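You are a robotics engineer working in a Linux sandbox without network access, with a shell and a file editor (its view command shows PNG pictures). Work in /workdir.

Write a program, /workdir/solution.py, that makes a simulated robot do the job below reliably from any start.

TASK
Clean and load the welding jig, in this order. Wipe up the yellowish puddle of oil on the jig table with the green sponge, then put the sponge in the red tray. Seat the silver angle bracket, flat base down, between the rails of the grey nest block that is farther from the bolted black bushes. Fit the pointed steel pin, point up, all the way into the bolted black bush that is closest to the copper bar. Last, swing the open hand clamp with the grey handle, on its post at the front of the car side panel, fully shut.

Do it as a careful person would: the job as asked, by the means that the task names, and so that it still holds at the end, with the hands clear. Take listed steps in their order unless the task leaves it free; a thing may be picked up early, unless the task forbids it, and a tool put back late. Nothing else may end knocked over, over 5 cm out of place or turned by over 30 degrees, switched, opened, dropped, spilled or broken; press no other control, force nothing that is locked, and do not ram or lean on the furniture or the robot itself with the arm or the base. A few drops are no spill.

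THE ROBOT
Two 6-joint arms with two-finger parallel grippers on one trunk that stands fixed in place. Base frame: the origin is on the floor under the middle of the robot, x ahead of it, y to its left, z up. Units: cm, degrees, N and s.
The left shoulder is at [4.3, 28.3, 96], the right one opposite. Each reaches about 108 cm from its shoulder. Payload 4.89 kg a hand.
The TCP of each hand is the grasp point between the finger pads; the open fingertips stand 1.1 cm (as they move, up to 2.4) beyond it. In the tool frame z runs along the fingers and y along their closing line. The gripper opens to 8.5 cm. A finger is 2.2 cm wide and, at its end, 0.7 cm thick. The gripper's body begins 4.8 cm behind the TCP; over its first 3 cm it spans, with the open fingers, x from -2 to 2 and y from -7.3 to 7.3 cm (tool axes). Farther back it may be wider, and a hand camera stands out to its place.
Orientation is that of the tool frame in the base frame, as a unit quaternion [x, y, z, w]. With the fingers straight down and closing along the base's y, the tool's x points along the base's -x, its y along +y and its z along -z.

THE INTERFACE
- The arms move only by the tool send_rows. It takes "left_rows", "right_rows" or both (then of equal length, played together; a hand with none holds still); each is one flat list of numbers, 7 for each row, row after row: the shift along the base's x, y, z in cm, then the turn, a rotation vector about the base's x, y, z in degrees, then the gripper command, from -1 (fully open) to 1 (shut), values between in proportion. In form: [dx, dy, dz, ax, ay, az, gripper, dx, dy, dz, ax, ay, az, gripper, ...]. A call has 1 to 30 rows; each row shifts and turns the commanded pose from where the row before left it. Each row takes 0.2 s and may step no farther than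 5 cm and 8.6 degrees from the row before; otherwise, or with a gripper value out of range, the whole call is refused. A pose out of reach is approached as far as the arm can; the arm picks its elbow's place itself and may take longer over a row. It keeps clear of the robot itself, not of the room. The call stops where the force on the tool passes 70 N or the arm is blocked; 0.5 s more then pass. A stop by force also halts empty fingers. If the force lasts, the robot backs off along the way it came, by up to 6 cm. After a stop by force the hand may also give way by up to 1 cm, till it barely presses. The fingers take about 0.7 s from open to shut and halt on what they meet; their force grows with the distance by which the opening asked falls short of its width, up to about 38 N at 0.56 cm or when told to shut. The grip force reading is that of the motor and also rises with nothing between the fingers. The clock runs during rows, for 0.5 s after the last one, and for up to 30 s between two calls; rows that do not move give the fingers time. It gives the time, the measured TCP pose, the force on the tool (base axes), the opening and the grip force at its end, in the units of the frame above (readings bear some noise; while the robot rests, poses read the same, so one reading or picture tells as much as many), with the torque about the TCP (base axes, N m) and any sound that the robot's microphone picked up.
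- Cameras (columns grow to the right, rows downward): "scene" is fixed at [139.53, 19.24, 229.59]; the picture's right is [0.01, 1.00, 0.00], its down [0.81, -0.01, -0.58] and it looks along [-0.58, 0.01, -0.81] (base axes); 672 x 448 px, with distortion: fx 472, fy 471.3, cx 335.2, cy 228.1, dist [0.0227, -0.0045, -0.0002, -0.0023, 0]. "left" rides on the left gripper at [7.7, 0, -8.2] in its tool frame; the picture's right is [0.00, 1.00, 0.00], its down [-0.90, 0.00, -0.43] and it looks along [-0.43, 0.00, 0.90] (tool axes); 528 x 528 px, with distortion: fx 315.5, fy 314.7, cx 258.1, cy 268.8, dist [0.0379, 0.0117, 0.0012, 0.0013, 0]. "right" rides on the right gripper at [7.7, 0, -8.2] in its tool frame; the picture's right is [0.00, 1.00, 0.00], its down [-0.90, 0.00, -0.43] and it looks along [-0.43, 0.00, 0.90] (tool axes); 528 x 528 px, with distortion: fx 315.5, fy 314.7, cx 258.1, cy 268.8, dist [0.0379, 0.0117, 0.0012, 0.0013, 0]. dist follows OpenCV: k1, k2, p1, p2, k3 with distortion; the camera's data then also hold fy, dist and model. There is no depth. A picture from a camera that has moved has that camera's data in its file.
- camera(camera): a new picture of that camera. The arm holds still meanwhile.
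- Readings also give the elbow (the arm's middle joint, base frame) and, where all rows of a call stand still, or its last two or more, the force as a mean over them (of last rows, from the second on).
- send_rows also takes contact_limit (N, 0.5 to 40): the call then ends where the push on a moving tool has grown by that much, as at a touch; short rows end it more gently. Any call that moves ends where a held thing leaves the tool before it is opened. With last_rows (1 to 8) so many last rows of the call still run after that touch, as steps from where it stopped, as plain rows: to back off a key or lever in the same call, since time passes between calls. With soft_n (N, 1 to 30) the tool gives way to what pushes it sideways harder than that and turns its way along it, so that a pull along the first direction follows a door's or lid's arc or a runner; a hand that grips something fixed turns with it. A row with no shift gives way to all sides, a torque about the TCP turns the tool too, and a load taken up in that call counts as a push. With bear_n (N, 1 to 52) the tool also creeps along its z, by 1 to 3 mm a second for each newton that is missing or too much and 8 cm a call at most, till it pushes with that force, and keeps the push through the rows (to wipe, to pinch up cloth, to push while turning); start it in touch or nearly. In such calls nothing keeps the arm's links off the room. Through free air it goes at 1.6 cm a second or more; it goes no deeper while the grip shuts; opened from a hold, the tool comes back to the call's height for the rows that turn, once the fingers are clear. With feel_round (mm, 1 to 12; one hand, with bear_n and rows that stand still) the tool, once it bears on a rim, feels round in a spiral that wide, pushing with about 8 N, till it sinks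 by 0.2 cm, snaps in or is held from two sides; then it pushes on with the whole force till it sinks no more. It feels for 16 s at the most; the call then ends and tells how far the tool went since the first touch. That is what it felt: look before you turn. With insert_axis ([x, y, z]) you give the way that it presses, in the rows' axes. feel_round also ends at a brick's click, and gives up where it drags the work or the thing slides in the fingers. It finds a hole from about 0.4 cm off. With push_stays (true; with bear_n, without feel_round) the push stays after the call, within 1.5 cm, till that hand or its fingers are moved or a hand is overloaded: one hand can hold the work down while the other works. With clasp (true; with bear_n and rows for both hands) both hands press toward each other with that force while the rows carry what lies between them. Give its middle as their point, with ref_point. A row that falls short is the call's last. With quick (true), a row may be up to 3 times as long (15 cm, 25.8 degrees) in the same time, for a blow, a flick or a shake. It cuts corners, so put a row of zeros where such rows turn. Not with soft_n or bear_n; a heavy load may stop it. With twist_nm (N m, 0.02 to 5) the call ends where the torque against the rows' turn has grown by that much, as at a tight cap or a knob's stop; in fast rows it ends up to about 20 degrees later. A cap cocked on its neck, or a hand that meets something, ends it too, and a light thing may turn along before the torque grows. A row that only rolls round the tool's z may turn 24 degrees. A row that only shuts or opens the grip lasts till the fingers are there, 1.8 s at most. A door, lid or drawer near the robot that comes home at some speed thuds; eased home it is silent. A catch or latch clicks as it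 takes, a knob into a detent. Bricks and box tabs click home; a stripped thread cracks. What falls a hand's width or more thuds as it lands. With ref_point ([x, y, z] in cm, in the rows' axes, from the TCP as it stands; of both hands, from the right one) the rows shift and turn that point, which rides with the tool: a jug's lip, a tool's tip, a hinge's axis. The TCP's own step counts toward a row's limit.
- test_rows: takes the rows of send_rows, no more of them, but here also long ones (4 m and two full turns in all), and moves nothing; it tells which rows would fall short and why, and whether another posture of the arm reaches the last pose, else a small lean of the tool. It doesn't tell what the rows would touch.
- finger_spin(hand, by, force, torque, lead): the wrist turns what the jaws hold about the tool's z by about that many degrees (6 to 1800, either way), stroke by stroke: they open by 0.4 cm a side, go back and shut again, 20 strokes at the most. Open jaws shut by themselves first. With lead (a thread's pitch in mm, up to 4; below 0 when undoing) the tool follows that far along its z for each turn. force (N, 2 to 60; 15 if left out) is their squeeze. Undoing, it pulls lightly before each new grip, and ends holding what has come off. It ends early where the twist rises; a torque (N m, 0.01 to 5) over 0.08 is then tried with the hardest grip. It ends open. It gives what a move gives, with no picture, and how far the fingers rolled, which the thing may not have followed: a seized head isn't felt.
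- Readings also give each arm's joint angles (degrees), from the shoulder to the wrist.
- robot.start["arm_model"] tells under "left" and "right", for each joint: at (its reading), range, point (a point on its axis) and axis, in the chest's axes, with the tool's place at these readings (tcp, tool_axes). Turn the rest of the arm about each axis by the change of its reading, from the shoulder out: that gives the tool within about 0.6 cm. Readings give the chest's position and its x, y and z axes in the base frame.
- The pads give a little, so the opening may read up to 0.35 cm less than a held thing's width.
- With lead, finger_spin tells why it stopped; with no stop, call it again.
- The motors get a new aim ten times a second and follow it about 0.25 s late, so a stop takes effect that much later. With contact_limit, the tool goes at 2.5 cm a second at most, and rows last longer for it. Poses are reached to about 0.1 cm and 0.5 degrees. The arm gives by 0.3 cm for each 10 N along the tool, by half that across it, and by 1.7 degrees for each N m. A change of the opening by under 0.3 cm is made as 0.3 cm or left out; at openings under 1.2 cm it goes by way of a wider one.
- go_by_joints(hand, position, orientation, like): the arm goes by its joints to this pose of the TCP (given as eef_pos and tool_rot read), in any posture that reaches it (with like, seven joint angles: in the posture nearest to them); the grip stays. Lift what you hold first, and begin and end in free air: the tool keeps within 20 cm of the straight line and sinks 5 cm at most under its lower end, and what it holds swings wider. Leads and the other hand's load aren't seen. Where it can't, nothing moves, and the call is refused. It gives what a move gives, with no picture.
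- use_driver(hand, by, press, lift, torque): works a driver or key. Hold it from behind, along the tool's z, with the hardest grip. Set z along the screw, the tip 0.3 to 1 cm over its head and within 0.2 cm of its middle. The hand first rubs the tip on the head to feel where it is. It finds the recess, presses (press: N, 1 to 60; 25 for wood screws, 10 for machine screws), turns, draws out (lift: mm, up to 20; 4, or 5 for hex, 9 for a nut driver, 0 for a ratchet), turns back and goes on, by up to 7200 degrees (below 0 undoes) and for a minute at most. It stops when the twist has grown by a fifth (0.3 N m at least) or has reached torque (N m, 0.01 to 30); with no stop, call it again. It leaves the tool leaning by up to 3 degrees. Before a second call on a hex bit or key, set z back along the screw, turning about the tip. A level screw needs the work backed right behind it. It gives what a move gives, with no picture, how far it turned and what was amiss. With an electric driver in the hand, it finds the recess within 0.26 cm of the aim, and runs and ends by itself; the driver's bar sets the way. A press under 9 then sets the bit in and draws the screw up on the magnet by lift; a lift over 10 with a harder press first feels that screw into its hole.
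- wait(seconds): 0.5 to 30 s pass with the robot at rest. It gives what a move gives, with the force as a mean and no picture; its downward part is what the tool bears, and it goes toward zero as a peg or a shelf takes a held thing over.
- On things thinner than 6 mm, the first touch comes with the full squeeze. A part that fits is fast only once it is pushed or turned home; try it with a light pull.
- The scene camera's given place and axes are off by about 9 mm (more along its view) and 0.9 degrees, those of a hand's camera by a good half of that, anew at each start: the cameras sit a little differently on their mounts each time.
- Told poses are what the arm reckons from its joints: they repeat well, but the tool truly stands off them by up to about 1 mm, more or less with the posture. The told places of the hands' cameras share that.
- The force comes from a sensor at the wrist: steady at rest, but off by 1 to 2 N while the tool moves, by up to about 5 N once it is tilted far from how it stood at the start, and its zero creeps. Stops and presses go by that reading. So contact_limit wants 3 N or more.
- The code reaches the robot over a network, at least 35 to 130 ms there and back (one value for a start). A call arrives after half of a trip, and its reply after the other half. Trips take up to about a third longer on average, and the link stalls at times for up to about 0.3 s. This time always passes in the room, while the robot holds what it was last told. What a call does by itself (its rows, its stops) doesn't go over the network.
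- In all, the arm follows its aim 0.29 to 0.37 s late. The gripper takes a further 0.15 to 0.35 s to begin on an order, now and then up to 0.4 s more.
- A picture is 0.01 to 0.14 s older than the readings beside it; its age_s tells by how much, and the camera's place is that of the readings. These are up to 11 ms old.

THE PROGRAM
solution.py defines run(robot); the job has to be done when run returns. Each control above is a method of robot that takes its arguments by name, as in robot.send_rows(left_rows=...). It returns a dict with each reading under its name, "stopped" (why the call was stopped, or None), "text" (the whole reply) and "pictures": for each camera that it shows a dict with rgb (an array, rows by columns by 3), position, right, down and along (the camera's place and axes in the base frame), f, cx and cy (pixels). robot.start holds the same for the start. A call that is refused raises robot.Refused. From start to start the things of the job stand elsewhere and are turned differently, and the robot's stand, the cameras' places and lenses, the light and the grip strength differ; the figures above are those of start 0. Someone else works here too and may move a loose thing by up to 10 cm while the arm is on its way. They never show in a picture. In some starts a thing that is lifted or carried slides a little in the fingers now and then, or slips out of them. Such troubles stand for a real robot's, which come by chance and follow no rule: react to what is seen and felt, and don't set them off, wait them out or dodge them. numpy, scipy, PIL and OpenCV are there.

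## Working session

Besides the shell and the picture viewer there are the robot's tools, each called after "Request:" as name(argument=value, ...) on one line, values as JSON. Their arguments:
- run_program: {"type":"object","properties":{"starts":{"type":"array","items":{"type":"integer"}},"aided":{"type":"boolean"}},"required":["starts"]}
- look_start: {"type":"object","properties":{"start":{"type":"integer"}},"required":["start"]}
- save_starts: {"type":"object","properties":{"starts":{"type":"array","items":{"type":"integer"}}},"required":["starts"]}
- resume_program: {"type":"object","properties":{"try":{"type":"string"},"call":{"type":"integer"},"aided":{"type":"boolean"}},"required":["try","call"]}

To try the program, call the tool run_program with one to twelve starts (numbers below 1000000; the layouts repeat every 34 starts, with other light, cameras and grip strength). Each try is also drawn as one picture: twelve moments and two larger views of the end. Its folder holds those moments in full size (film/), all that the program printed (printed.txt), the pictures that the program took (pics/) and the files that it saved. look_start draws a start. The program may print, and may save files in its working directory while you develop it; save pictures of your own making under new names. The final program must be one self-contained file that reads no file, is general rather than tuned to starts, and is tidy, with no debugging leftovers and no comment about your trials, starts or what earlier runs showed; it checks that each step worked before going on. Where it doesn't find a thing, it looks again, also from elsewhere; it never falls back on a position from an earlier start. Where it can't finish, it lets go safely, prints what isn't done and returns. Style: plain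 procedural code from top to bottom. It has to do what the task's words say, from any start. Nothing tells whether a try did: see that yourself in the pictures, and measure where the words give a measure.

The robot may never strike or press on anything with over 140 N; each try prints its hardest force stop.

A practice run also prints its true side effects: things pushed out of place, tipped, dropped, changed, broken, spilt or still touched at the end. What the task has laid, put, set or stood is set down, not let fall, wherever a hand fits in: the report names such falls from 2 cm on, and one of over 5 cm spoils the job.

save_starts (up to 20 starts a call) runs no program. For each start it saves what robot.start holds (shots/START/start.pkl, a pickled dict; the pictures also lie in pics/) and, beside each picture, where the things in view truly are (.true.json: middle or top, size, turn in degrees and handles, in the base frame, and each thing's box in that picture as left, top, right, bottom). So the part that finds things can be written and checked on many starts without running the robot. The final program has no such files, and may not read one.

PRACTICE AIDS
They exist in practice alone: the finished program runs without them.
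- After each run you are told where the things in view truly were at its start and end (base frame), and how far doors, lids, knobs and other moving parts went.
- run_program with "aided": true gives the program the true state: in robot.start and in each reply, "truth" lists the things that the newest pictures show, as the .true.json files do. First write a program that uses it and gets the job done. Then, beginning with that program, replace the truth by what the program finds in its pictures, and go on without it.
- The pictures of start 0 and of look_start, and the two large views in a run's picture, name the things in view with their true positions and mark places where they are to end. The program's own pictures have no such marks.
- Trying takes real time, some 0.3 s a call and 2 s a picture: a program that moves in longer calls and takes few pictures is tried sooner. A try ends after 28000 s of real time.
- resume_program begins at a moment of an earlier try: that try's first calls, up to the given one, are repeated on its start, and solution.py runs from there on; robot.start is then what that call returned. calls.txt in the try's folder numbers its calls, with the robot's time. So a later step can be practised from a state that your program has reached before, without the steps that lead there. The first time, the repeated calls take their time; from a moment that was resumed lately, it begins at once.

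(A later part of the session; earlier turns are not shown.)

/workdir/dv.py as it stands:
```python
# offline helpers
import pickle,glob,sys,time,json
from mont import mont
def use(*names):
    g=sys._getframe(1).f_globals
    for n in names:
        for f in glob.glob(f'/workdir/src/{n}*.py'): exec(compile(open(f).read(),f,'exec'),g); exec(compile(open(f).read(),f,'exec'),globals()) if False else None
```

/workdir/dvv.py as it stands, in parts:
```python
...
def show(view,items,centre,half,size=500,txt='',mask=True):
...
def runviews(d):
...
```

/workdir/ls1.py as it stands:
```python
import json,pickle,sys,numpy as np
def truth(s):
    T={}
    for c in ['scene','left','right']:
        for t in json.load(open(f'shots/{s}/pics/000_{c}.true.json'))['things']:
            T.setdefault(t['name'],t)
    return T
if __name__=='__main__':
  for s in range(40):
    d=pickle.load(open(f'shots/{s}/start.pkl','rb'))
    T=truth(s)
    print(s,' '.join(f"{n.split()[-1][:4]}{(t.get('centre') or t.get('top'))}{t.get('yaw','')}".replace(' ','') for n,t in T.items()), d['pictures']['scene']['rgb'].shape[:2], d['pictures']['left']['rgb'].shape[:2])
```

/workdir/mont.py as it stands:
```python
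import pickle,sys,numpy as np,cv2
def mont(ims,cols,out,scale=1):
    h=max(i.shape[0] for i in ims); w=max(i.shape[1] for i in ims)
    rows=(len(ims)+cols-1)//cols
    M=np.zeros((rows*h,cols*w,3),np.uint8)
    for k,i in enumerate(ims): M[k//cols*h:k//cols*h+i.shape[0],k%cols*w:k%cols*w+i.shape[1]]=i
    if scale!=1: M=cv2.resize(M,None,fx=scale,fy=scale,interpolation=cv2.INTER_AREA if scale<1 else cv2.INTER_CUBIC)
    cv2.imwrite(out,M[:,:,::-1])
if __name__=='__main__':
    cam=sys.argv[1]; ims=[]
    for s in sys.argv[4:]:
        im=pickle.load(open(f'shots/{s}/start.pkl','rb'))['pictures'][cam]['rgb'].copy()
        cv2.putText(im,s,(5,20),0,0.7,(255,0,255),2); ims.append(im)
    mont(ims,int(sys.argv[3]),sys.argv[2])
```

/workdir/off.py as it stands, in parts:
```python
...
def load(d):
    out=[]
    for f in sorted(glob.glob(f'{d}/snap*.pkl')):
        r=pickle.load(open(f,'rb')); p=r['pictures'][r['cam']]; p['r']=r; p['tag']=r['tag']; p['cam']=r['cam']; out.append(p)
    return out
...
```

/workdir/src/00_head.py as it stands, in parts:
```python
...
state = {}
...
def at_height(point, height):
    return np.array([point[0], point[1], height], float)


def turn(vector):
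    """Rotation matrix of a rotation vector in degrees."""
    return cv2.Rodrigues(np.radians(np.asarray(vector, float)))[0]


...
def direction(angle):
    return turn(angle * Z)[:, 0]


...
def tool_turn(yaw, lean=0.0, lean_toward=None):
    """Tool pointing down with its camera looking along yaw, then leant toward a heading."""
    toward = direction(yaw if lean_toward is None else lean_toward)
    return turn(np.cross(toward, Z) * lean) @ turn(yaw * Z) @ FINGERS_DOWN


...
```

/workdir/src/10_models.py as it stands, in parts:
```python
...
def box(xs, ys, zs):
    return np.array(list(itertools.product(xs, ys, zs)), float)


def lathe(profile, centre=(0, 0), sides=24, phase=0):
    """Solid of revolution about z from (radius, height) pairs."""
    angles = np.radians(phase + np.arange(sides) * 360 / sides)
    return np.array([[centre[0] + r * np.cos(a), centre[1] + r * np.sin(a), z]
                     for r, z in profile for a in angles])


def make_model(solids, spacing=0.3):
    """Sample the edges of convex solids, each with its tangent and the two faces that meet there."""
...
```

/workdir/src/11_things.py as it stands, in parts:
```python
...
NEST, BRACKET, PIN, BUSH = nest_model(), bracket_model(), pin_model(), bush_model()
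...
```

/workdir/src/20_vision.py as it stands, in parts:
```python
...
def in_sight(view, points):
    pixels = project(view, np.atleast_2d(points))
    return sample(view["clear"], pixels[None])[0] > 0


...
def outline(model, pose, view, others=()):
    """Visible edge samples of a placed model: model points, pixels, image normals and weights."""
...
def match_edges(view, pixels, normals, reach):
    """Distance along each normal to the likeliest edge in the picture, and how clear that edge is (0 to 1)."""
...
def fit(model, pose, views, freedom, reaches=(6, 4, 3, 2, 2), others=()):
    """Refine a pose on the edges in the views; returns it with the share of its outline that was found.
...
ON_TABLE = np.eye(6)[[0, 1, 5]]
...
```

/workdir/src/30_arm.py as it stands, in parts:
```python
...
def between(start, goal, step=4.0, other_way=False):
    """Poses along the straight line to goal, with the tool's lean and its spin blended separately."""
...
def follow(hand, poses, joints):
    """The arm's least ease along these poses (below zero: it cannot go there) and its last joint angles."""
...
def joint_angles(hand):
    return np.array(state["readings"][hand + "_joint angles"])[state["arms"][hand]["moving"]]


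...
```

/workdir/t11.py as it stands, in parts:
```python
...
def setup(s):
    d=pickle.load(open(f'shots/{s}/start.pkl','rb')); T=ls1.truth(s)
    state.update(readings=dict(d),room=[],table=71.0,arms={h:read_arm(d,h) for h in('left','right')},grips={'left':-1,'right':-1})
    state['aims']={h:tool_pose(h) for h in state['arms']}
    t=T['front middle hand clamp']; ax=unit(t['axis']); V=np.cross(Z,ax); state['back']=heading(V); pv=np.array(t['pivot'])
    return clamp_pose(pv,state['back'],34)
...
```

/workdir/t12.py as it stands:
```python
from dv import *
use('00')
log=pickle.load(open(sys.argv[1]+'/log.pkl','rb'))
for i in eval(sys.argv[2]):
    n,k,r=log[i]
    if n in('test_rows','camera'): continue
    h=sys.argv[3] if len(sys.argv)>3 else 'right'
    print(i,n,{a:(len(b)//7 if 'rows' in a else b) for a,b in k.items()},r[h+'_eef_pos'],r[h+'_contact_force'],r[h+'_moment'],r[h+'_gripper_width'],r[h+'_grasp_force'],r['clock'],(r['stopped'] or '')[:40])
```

```bash
cd /workdir && python3 t12.py runs/008_start1 "list(range(79,88))+list(range(357,364))+list(range(379,385))" | cut -c1-170; cat > t17.py <<'E'
from dv import *
use('00','10','11','2','30'); exec(open('dvv.py').read())
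V=runviews(sys.argv[1]); calls=eval(sys.argv[2]); ims=[]
for v in V:
    if v['call'] in calls:
        im=cv2.resize(v['rgb'].astype(np.uint8),(528,528)); cv2.putText(im,f"c{v['call']}",(5,30),0,1,(255,0,255),2); ims.append(im)
        if len(sys.argv)>5: t=v['truth'].get(sys.argv[5]); print(v['call'],t and {k:t[k] for k in t if k not in('name','size','box')})
mont(ims,int(sys.argv[3]),'v/a.png',float(sys.argv[4]))
E
python3 t17.py runs/008_start1 "[80,83,89,92,107,122,125,135,137,139,272,275,343,346,359,393]" 4 .75 "gusset bracket"
```

```text
79 send_rows {'right_rows': 8, 'contact_limit': 5} [66.48, -8.55, 75.06] [0.0, 0.4, 0.0] [-0.05, -0.01, 0.02] 2.65 0.1 113.6 
81 send_rows {'right_rows': 1} [66.58, -8.52, 75.04] [0.6, 0.1, 0.1] [0.0, 0.1, 0.02] 2.65 0.1 114.6 
82 send_rows {'right_rows': 1} [66.59, -8.53, 75.04] [0.8, 0.0, 0.2] [-0.03, 0.09, 0.04] 0.27 23.5 116.1 
84 send_rows {'right_rows': 19} [66.11, -5.42, 80.3] [0.7, 0.7, -0.8] [-0.09, 0.08, 0.01] 0.0 22.3 117.8 stopped in row 5 (right hand): the held 
85 send_rows {'right_rows': 1} [66.11, -5.41, 80.28] [0.2, 0.4, -0.6] [-0.08, 0.03, 0.01] 2.21 0.1 119.1 
86 send_rows {'right_rows': 1} [66.07, -5.42, 81.51] [1.2, 0.2, -1.0] [-0.03, 0.17, 0.01] 2.21 0.0 120.0 
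357 send_rows {'right_rows': 1} [72.33, -13.99, 77.42] [-0.2, 0.0, 0.0] [-0.02, 0.03, 0.05] 2.29 0.0 400.6 
358 send_rows {'right_rows': 1} [72.33, -14.0, 77.43] [-0.5, -0.6, 0.0] [0.03, -0.02, 0.03] 1.81 27.6 401.9 
360 send_rows {'right_rows': 15} [73.57, -14.76, 82.67] [1.2, 0.0, -0.6] [0.0, 0.15, 0.13] 0.0 22.3 403.3 stopped in row 4 (right hand): the held 
361 send_rows {'right_rows': 1} [73.56, -14.8, 82.67] [0.5, 0.8, -0.1] [-0.1, 0.09, 0.05] 3.59 0.1 404.8 
362 send_rows {'right_rows': 3} [73.56, -14.81, 88.73] [0.6, 0.1, -0.4] [0.0, 0.09, 0.1] 3.59 0.1 406.1 
379 send_rows {'right_rows': 1} [71.98, -13.92, 77.5] [0.5, 0.0, 0.4] [-0.06, 0.12, 0.1] 2.29 0.1 428.3 
380 send_rows {'right_rows': 1} [71.97, -13.92, 77.5] [-0.4, 0.1, 0.1] [0.0, 0.01, 0.05] 1.76 27.3 429.5 
382 send_rows {'right_rows': 15} [75.61, -16.05, 82.88] [0.2, -0.1, -0.6] [0.03, 0.03, 0.07] 0.0 22.3 431.3 stopped in row 6 (right hand): the held 
383 send_rows {'right_rows': 1} [75.63, -16.05, 82.88] [-0.3, -0.2, -0.3] [0.02, 0.0, 0.03] 3.59 0.0 432.8 
384 send_rows {'right_rows': 3} [75.59, -16.09, 88.91] [0.7, 0.4, -0.8] [-0.01, 0.08, 0.09] 3.59 0.0 434.3 
80 {'centre': [64.5, -10.2, 72.8], 'yaw': -48.0, 'tilt': 0, 'foot_top_z': [71.0, 74.6]}
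83 {'centre': [64.8, -10.0, 72.8], 'yaw': -49.0, 'tilt': 0, 'foot_top_z': [71.0, 74.6]}
89 {'centre': [65.4, -9.5, 72.8], 'yaw': -51.0, 'tilt': 0, 'foot_top_z': [71.0, 74.6]}
92 {'centre': [65.4, -9.5, 72.8], 'yaw': -51.0, 'tilt': 0, 'foot_top_z': [71.0, 74.6]}
107 {'centre': [57.2, 20.6, 78.1], 'yaw': -45.0, 'tilt': 0, 'foot_top_z': [76.3, 79.9]}
122 {'centre': [57.3, 20.6, 75.8], 'yaw': -45.0, 'tilt': 0, 'foot_top_z': [74.0, 77.6]}
125 {'centre': [57.3, 20.6, 75.8], 'yaw': -45.0, 'tilt': 0, 'foot_top_z': [74.0, 77.6]}
135 {'centre': [57.3, 20.6, 75.8], 'yaw': -45.0, 'tilt': 0, 'foot_top_z': [74.0, 77.6]}
137 {'centre': [57.2, 20.5, 75.9], 'yaw': -45.0, 'tilt': 2, 'foot_top_z': [74.0, 77.8]}
139 {'centre': [57.1, 20.8, 78.3], 'yaw': -44.0, 'tilt': 1, 'foot_top_z': [76.4, 80.2]}
272 {'centre': [57.3, 20.4, 76.4], 'yaw': -45.0, 'tilt': 14, 'foot_top_z': [74.0, 78.7]}
275 {'centre': [57.3, 20.4, 76.4], 'yaw': -45.0, 'tilt': 14, 'foot_top_z': [74.0, 78.7]}
343 {'centre': [57.3, 20.5, 75.8], 'yaw': -44.0, 'tilt': 0, 'foot_top_z': [74.0, 77.6]}
346 {'centre': [57.3, 20.5, 75.8], 'yaw': -44.0, 'tilt': 0, 'foot_top_z': [74.0, 77.6]}
359 {'centre': [57.3, 20.5, 75.8], 'yaw': -44.0, 'tilt': 0, 'foot_top_z': [74.0, 77.6]}
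393 {'centre': [57.3, 20.5, 75.8], 'yaw': -44.0, 'tilt': 0, 'foot_top_z': [74.0, 77.6]}
```

View /workdir/v/a.png

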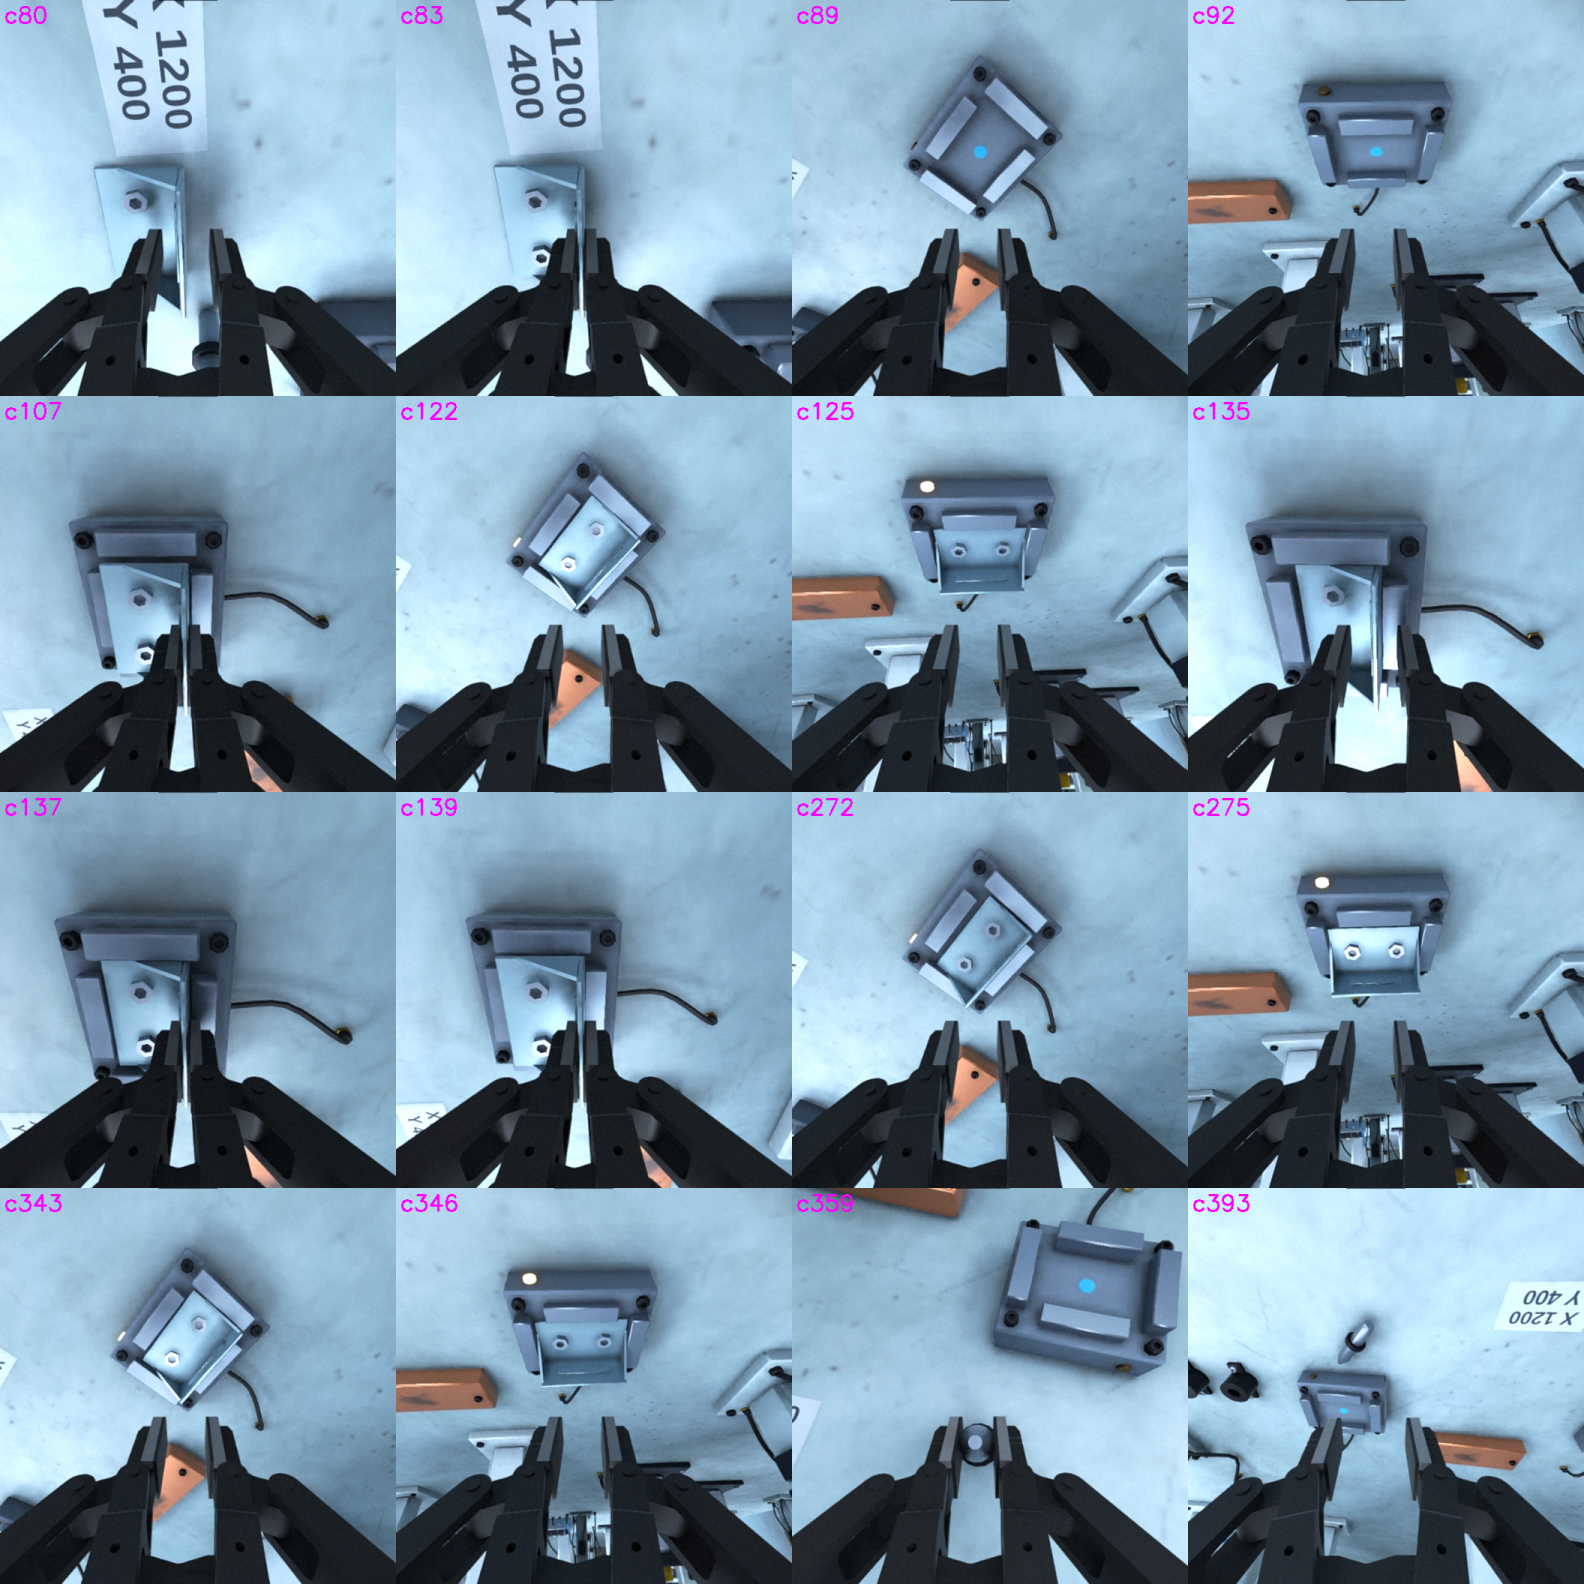

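```bash
cd /workdir && cat > t18.py <<'E'
exec(open('t11.py').read().split("if __name__")[0])
use('60','75')
for s in (0,15,24,29,32):
    c=setup(s); T=ls1.truth(s); V=direction(state['back']); U=np.cross(V,Z); dot=at_height(c[0],74)+28*U-11*V
    seat=(dot,np.array([U,V,Z]).T)
    j=joint_angles('right'); out=[]
    for name,axes,tcp in [('wall',seat[1]@tool_turn(0,l),dot+2.375*V+4.15*Z) for l in (0,15,-15)]+[('ends',seat[1]@tool_turn(90,l),dot+1.2*V+3*Z) for l in (0,15,30)]:
        for dz in (0,2.5):
            e,q=follow('right',between(state['aims']['right'],(tcp+dz*Z,axes)),j)
            out.append(f'{name} {e:.0f}/{q[2]:.0f}')
    print(s,out)
E
python3 t18.py; grep test: runs/008_start{24,29,32}/out.txt | head -5
```

```text
0 ['wall 22/34', 'wall 21/33', 'wall 17/29', 'wall 15/27', 'wall 26/38', 'wall 25/37', 'ends 28/40', 'ends 27/39', 'ends 48/60', 'ends 48/60', 'ends 54/72', 'ends 56/73']
15 ['wall 25/37', 'wall 24/36', 'wall 22/34', 'wall 21/33', 'wall 27/39', 'wall 26/38', 'ends 31/43', 'ends 30/42', 'ends 50/62', 'ends 50/62', 'ends 54/74', 'ends 57/74']
24 ['wall -99/20', 'wall -99/19', 'wall -99/11', 'wall -99/10', 'wall -99/25', 'wall -99/24', 'ends -9/3', 'ends -99/28', 'ends 32/44', 'ends 32/44', 'ends 48/60', 'ends 48/60']
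29 ['wall -99/25', 'wall -99/23', 'wall -99/21', 'wall -99/19', 'wall -99/26', 'wall -99/24', 'ends 2/14', 'ends -2/10', 'ends 34/46', 'ends 34/46', 'ends 49/61', 'ends 50/62']
32 ['wall -99/23', 'wall -99/20', 'wall -99/21', 'wall -99/18', 'wall -99/23', 'wall -99/21', 'ends 5/17', 'ends 3/15', 'ends 24/48', 'ends 24/48', 'ends 25/63', 'ends 25/63']
```

```bash
cd /workdir && cat > t19.py <<'E'
from dv import *
use('00','10','11','2','30'); exec(open('dvv.py').read())
ims=[]
for d,calls in (('runs/008_start1',(65,80,107,122,125,275)),('runs/008_start15',(83,92,95))):
    V=runviews(d); state['mounts']=pickle.load(open(d+'/state.pkl','rb'))['mounts']
    for v in V:
        if v['call'] in calls and v['call']!=275:
            t=v['truth']['gusset bracket']; p=(np.array(t['centre'])-1.8*Z,turn(t['yaw']*Z))
            p,s=fit(BRACKET,p,[v],ON_TABLE); print(v['call'],p[0]+1.8*Z-t['centre'],s)
            dist=np.linalg.norm(p[0]-v['told'][0]); ims.append(show(v,[(BRACKET,p)],p[0]+1.5*Z,6*315/dist,450,mask=False))
mont(ims,4,'v/a.png')
E
python3 t19.py
```

```text
65 [0.02 0.01 0.  ] 0.6108968471204662
80 [ 0.04 -0.02  0.  ] 0.6123393126765022
107 [ 0.01 -0.02  0.  ] 0.6291290633549422
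122 [-0.01  0.03  0.  ] 0.6545140298417881
125 [-0.15 -0.1   0.  ] 0.44899918827501856
83 [-0.01  0.1   0.  ] 0.5697660661196773
92 [-0.18  0.11  0.  ] 0.6174914252454997
95 [-0.26 -0.03  0.  ] 0.4707992505443792
```

View /workdir/v/a.png

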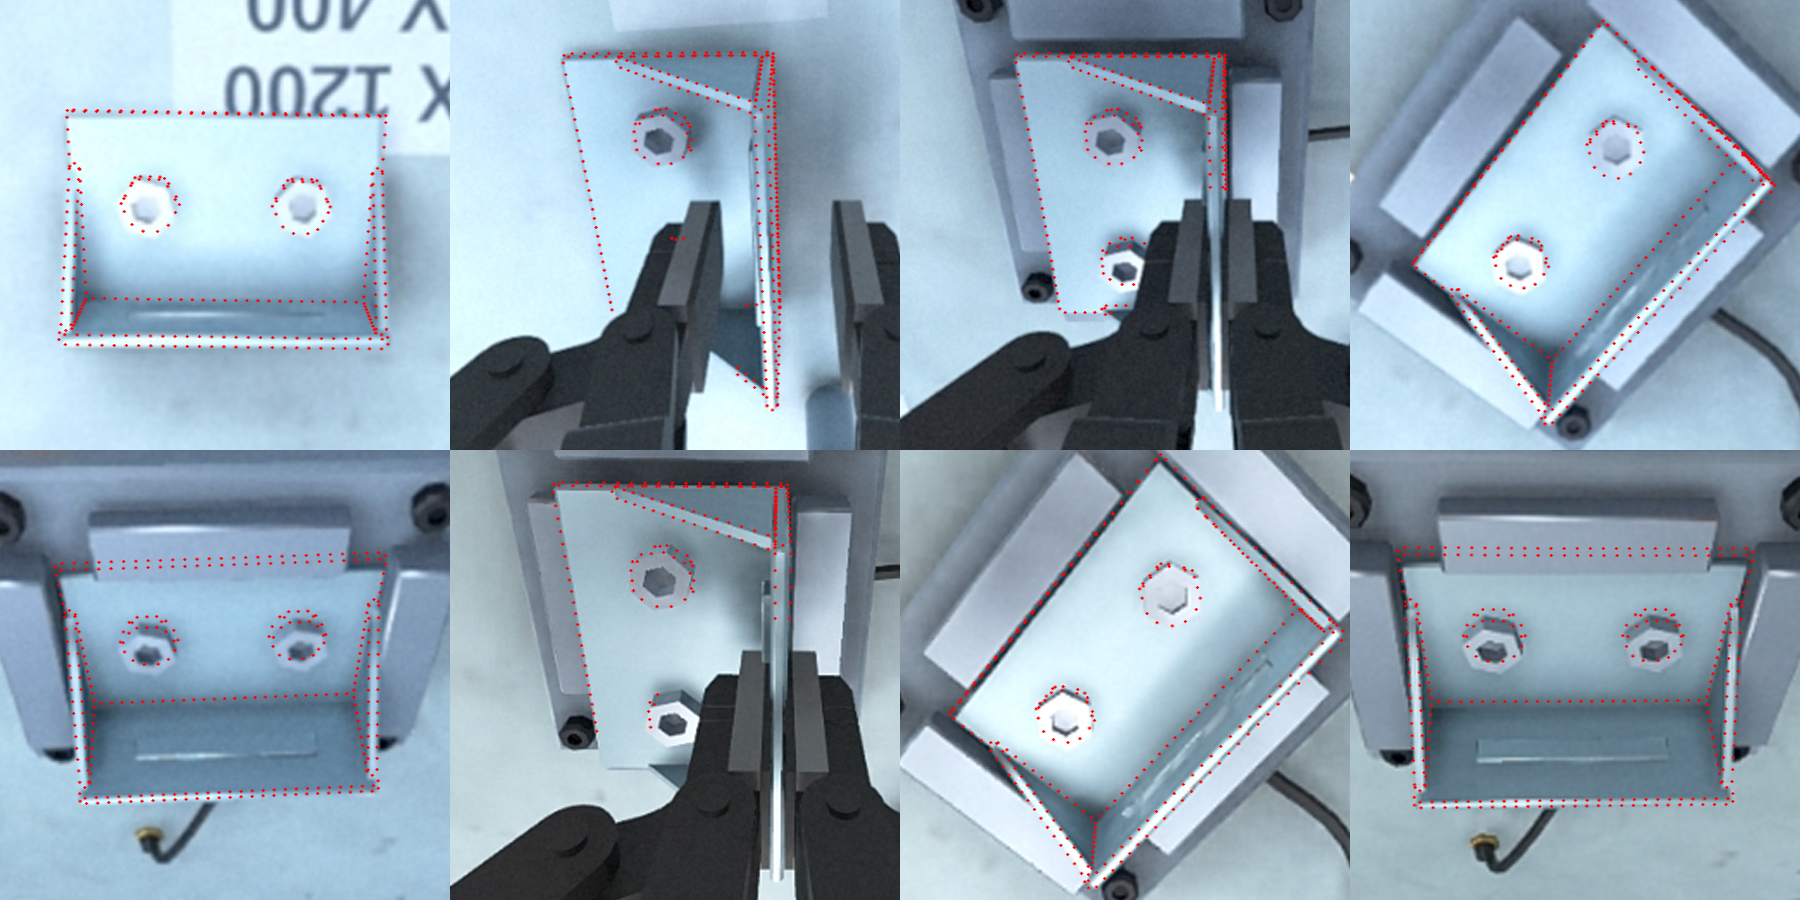

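```bash
cd /workdir && cat > t20.py <<'E'
from dv import *
use('00','10','11','2','30'); exec(open('dvv.py').read())
VS=[]
for d in ('runs/008_start0','runs/008_start1','runs/008_start15','runs/008_start28'):
    V=runviews(d); st=pickle.load(open(d+'/state.pkl','rb')); m=st['mounts']; state['mounts']=m
    nests=st['fixedposes'][1:3]
    for v in V:
        t=v['truth'].get('gusset bracket')
        if v['name']!='right' or not t or t['tilt'] or v['call']>130: continue
        p=(np.array(t['centre'])-1.8*Z,turn(t['yaw']*Z))
        if np.linalg.norm(p[0]-v['told'][0])>28 or not in_sight(v,p[0]+2*p[1][:,0])[0] and not in_sight(v,p[0]-2*p[1][:,0])[0]: continue
        v['m']=m; o=[(NEST,nests[0])]; q,s=fit(BRACKET,p,[v],ON_TABLE,(2,2),o)
        if s>.45 and np.linalg.norm(q[0]-p[0])<.2: VS.append([v,p,o])
print(len(VS))
P=dict(L=4,W=2.5,H=3.6,s=.25,gy=-1.25,gz=3.25,gx=4,nr=.75,nh=.65,nx=1.95,ny=-.3,ph=0,hr=.33,rl=2.4,r0=1.6,r1=2.2,rt=.1)
P0=dict(P)
def mk(g):
    s=g['s'];L=g['L'];W=g['W']
    solids = [box((-L, L), (-W, W), (0, s)), box((-L, L), (W - s, W), (s, g['H']))]
    for side in (-1, 1):
        solids.append(np.array([[side * x, y, z] for x in (g['gx'] - s, g['gx']) for y, z in ((g['gy'], s), (W - s, s), (W - s, g['gz']))]))
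        solids.append(lathe([(g['nr'], s), (g['nr'], g['nh'])], (side * g['nx'], g['ny']), 6,g['ph']*100))
        solids.append(lathe([(g['hr'], g['nh']), (g['hr'], g['nh']+.02)], (side * g['nx'], g['ny']), 6,g['ph']*100))
    return make_model(solids,.15)
def score(M):
    tot=0
    for v,p,o in VS:
        state['mounts']=v['m']
        pts,px,n,l=outline(M,p,v,o); gap,cl=match_edges(v,px,n,3)
        tot+=(np.minimum(2*cl,1)*(np.exp(-.5*(gap/.8)**2)+np.exp(-.5*(gap/2)**2))/2)@l/l.sum()
    return tot/len(VS)
for rnd,st in enumerate((.1,.05,.05,.025)):
    M=mk(P)
    for e in VS:
        state['mounts']=e[0]['m']; e[1]=fit(M,e[1],[e[0]],ON_TABLE,(2,2),e[2])[0]
    b=score(M)
    for k in P:
        if k[0]=='r': continue
        for s in (-1,1):
            while True:
                Q=dict(P); Q[k]+=s*st; x=score(mk(Q)) if abs(Q[k]-P0[k])<(.12 if k in 'sLW' else .45) and Q['gx']<=Q['L'] else 0
                if x>b+2e-4: P,b=Q,x
                else: break
    print(round(b,3),{k:round(v,3) for k,v in P.items()},flush=True)
E
time python3 t20.py
```

```text
31
0.619 {'L': 4, 'W': 2.5, 'H': 3.6, 's': 0.25, 'gy': -1.25, 'gz': 3.25, 'gx': 4, 'nr': 0.65, 'nh': 0.75, 'nx': 2.05, 'ny': -0.3, 'ph': -0.1, 'hr': 0.33, 'rl': 2.4, 'r0': 1.6, 'r1': 2.2, 'rt': 0.1}
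0.649 {'L': 4, 'W': 2.5, 'H': 3.55, 's': 0.25, 'gy': -1.25, 'gz': 3.25, 'gx': 4, 'nr': 0.7, 'nh': 0.8, 'nx': 2.0, 'ny': -0.3, 'ph': -0.15, 'hr': 0.38, 'rl': 2.4, 'r0': 1.6, 'r1': 2.2, 'rt': 0.1}
0.665 {'L': 4, 'W': 2.5, 'H': 3.55, 's': 0.25, 'gy': -1.25, 'gz': 3.25, 'gx': 4, 'nr': 0.75, 'nh': 0.85, 'nx': 2.0, 'ny': -0.3, 'ph': -0.15, 'hr': 0.38, 'rl': 2.4, 'r0': 1.6, 'r1': 2.2, 'rt': 0.1}
0.669 {'L': 4, 'W': 2.5, 'H': 3.55, 's': 0.25, 'gy': -1.25, 'gz': 3.25, 'gx': 4, 'nr': 0.75, 'nh': 0.85, 'nx': 2.0, 'ny': -0.3, 'ph': -0.15, 'hr': 0.38, 'rl': 2.4, 'r0': 1.6, 'r1': 2.2, 'rt': 0.1}
real	0m55.301s
user	0m54.203s
sys	0m1.019s
```

```bash
cd /workdir && cat mk.sh && wc -l src/*.py && cat src/00_head.py src/10_models.py src/11_things.py
```

```text
#!/bin/bash
cd /workdir; if [ "$1" = final ]; then cat src/*.py > solution.py; else cat src/*.py dev/rec.py $1 > solution.py; fi; python3 -m py_compile solution.py
   95 src/00_head.py
   55 src/10_models.py
   70 src/11_things.py
  157 src/20_vision.py
   74 src/21_colour.py
   53 src/22_scan.py
  249 src/30_arm.py
  160 src/40_survey.py
  126 src/50_find.py
  119 src/60_handle.py
  167 src/70_wipe.py
  164 src/75_parts.py
  131 src/80_clamp.py
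   23 src/90_run.py
 1643 total
"""Clean and load the welding jig: wipe the oil, seat the bracket, fit the pin, shut the clamp.

Lengths are in cm, angles in degrees, places in the robot's base frame. A pose is a pair
(position, rotation matrix). Things are found by fitting the edges of simple solid models
to the camera pictures.
"""
import itertools

import cv2
import numpy as np
from scipy.optimize import least_squares
from scipy.spatial import ConvexHull
from scipy.spatial.transform import Rotation

X, Y, Z = np.eye(3)
FINGERS_DOWN = np.diag([-1.0, 1.0, -1.0])
CAMERA_ON_TOOL = np.array([7.7, 0.0, -8.2])
CAMERA_TILT = 25.5
FULL_OPENING = 8.5
CRUISING_HEIGHT = 12.5

state = {}


class Trouble(Exception):
    """A step cannot be finished."""


# ---------------------------------------------------------------- geometry

def unit(vector):
    return np.asarray(vector, float) / np.linalg.norm(vector)


def flat(vector):
    return np.array([vector[0], vector[1], 0.0])


def at_height(point, height):
    return np.array([point[0], point[1], height], float)


def turn(vector):
    """Rotation matrix of a rotation vector in degrees."""
    return cv2.Rodrigues(np.radians(np.asarray(vector, float)))[0]


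def turn_vector(matrix):
    return Rotation.from_matrix(matrix).as_rotvec(degrees=True)


def heading(vector):
    return np.degrees(np.arctan2(vector[1], vector[0]))


def direction(angle):
    return turn(angle * Z)[:, 0]


def angle_between(a, b):
    return np.degrees(np.arccos(np.clip(unit(a) @ unit(b), -1, 1)))


def wrap(angle, period=360):
    return (angle + period / 2) % period - period / 2


def swing(a, b):
    """Smallest rotation that takes direction a to direction b."""
    axis = np.cross(a, b)
    return turn(axis / (np.linalg.norm(axis) + 1e-12) * angle_between(a, b))


def compose(a, b):
    return a[0] + a[1] @ b[0], a[1] @ b[1]


def invert(pose):
    return -pose[1].T @ pose[0], pose[1].T


def shifted(pose, shift):
    return pose[0] + shift, pose[1]


def tool_turn(yaw, lean=0.0, lean_toward=None):
    """Tool pointing down with its camera looking along yaw, then leant toward a heading."""
    toward = direction(yaw if lean_toward is None else lean_toward)
    return turn(np.cross(toward, Z) * lean) @ turn(yaw * Z) @ FINGERS_DOWN


def fingertip_reach(opening):
    """How far the fingertips stand beyond the TCP at this opening."""
    return np.sqrt(32.66 - (opening / 2 - 0.55) ** 2) - 3.255


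# ---------------------------------------------------------------- solid models

def box(xs, ys, zs):
    return np.array(list(itertools.product(xs, ys, zs)), float)


def lathe(profile, centre=(0, 0), sides=24, phase=0):
    """Solid of revolution about z from (radius, height) pairs."""
    angles = np.radians(phase + np.arange(sides) * 360 / sides)
    return np.array([[centre[0] + r * np.cos(a), centre[1] + r * np.sin(a), z]
                     for r, z in profile for a in angles])


def make_model(solids, spacing=0.3):
    """Sample the edges of convex solids, each with its tangent and the two faces that meet there."""
    samples, hulls = [], []
    for corners in solids:
        hull = ConvexHull(corners)
        faces = hull.equations
        hulls.append(np.unique(faces.round(5), axis=0))
        for face, neighbours in enumerate(hull.neighbors):
            for k, other in enumerate(neighbours):
                if other < face or faces[face, :3] @ faces[other, :3] > 0.9999:
                    continue
                a, b = corners[np.delete(hull.simplices[face], k)]
                length = np.linalg.norm(b - a)
                count = max(1, round(length / spacing))
                samples += [[*(a + (b - a) * (i + 0.5) / count), *unit(b - a), *faces[face], *faces[other],
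                             length / count] for i in range(count)]
    samples = np.array(samples)
    return dict(points=samples[:, :3], tangents=samples[:, 3:6], face_a=samples[:, 6:10],
                face_b=samples[:, 10:14], lengths=samples[:, 14], hulls=hulls, corners=np.vstack(solids),
                crease=np.sum(samples[:, 6:9] * samples[:, 10:13], axis=1) < 0.75)


def hidden(model, points, eye):
    """Which points lie behind the model as seen from eye (all in the model's frame)."""
    result = np.zeros(len(points), bool)
    for faces in model["hulls"]:
        near = points @ faces[:, :3].T + faces[:, 3] + 0.01
        rate = faces[:, :3] @ eye + faces[:, 3] + 0.01 - near
        crossing = -near / np.where(np.abs(rate) < 1e-9, 1e-9, rate)
        enters = np.where(rate < 0, crossing, 0).max(axis=1)
        leaves = np.where(rate >= 0, crossing, 1).min(axis=1)
        result |= enters < leaves
    return result


def visible_edges(model, eye):
    front_a = model["face_a"][:, :3] @ eye + model["face_a"][:, 3] > 0
    front_b = model["face_b"][:, :3] @ eye + model["face_b"][:, 3] > 0
    index = np.flatnonzero((front_a != front_b) | (front_a & model["crease"]))
    return index[~hidden(model, model["points"][index], eye)]


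def nest_model():
    """Origin at the blue dot on the floor of the pocket, x along the pocket."""
    solids = [box((-6, 6), (-5, 5), (-NEST_HEIGHT, 0)), lathe([(0.6, 0), (0.6, 0.05)])]
    for side in (-1, 1):
        solids.append(box((side * 4.13, side * 5.53), (-2.93, 2.93), (0, RAIL_HEIGHT)))
        solids.append(box((-2.92, 2.92), (side * 2.65, side * 4.05), (0, RAIL_HEIGHT)))
        solids += [lathe([(0.54, 0), (0.54, 0.4)], (side * 4.9, y), 12) for y in (-4.05, 4.05)]
    return make_model(solids)


def bracket_model():
    """Origin in the middle of the underside, x along the wall, the wall at +y."""
    sheet = 0.25
    solids = [box((-4, 4), (-2.5, 2.5), (0, sheet)), box((-4, 4), (2.5 - sheet, 2.5), (sheet, BRACKET_HEIGHT))]
    for side in (-1, 1):
        solids.append(np.array([[side * x, y, z] for x in (4 - sheet, 4)
                                for y, z in ((-1.25, sheet), (2.5 - sheet, sheet), (2.5 - sheet, 3.25))]))
        solids.append(lathe([(0.75, sheet), (0.75, 0.65)], (side * 1.95, -0.3), 6))
    return make_model(solids)


def pin_model():
    """Origin in the middle of the foot, z toward the point."""
    return make_model([lathe([(0.78, 0), (0.78, 3.1)]), lathe([(1.28, 3.1), (1.28, 3.6)]),
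                       lathe([(0.9, 3.6), (0.9, 6.45), (0.3, 8.03)])], 0.2)


def bush_model():
    """Origin on the table, y through the two bolts."""
    return make_model([lathe([(1.97, 0), (1.97, BUSH_HEIGHT)]), lathe([(0.88, BUSH_HEIGHT), (0.88, BUSH_HEIGHT + 0.02)]),
                       box((-0.92, 0.92), (-3.42, 3.42), (0, 0.6))]
                      + [lathe([(0.45, 0.6), (0.45, 1.0)], (0, y), 12) for y in (-2.75, 2.75)])


def sponge_model():
    return make_model([np.vstack([lathe([(0.8, 0), (0.8, 3.0)], (x, y), 12) for x in (-4, 4) for y in (-2.5, 2.5)])], 0.5)


def tray_model():
    solids = [box((-10, 10), (-5, 5), (0, TRAY_FLOOR))]
    for side in (-1, 1):
        solids.append(box((-10, 10), (side * 4.7, side * 5), (TRAY_FLOOR, 3)))
        solids.append(box((side * 9.7, side * 10), (-4.7, 4.7), (TRAY_FLOOR, 3)))
        solids.append(box((side * 10, side * 10.6), (-4, 4), (2.4, 2.8)))
    return make_model(solids, 0.7)


def clamp_model():
    """The swinging part: origin on the pivot, z along the hinge, x along the handle; shutting turns x toward y."""
    grip = lathe([(0.85, 9.1), (1.42, 9.9), (1.42, 18.05), (1.05, 18.9), (0.4, 19.25)], sides=16)[:, [2, 0, 1]]
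    stem = lathe([(0.8, 3), (0.8, 9.1)], sides=16)[:, [2, 0, 1]]
    lever = np.array([[x, y, z] for z in (-1.3, 1.3)
                      for x, y in ((2.5, -2.5), (2.5, 2.4), (11.65, -2.5), (19.45, -0.55), (19.45, 2.4))])
    pad = box((15.15, 18.95), (2.4, 4.85), (-1.5, 1.5))
    solids = [grip, stem, lever @ turn(68.8 * Z).T, pad @ turn(68.8 * Z).T]
    for side in (-1, 1):
        solids.append(lathe([(3.85, side * 1.65), (3.85, side * 2.95)]))
        solids.append(lathe([(1.6, side * 2.95), (1.6, side * 4.3)], sides=12))
    return make_model(solids, 0.6)


NEST_HEIGHT, RAIL_HEIGHT, BRACKET_HEIGHT, BUSH_HEIGHT, TRAY_FLOOR = 3.0, 1.2, 3.6, 3.0, 0.3
HANDLE_OPEN, HANDLE_SHUT = 34.0, 109.0
NEST, BRACKET, PIN, BUSH = nest_model(), bracket_model(), pin_model(), bush_model()
SPONGE, TRAY, CLAMP = sponge_model(), tray_model(), clamp_model()
COPPER = make_model([box((-7.5, 7.5), (-2.5, 2.5), (0, 2.5))], 0.7)
BACK_OF_JIG = make_model([box((-150, 150), (14, 100), (20, 50))], 100)
CLAMP_POST = make_model([box((-5, 5), (-8, 14), (-47, 4))], 100)
MODELS = {"tray": TRAY, "sponge": SPONGE, "bracket": BRACKET, "pin": PIN}
```

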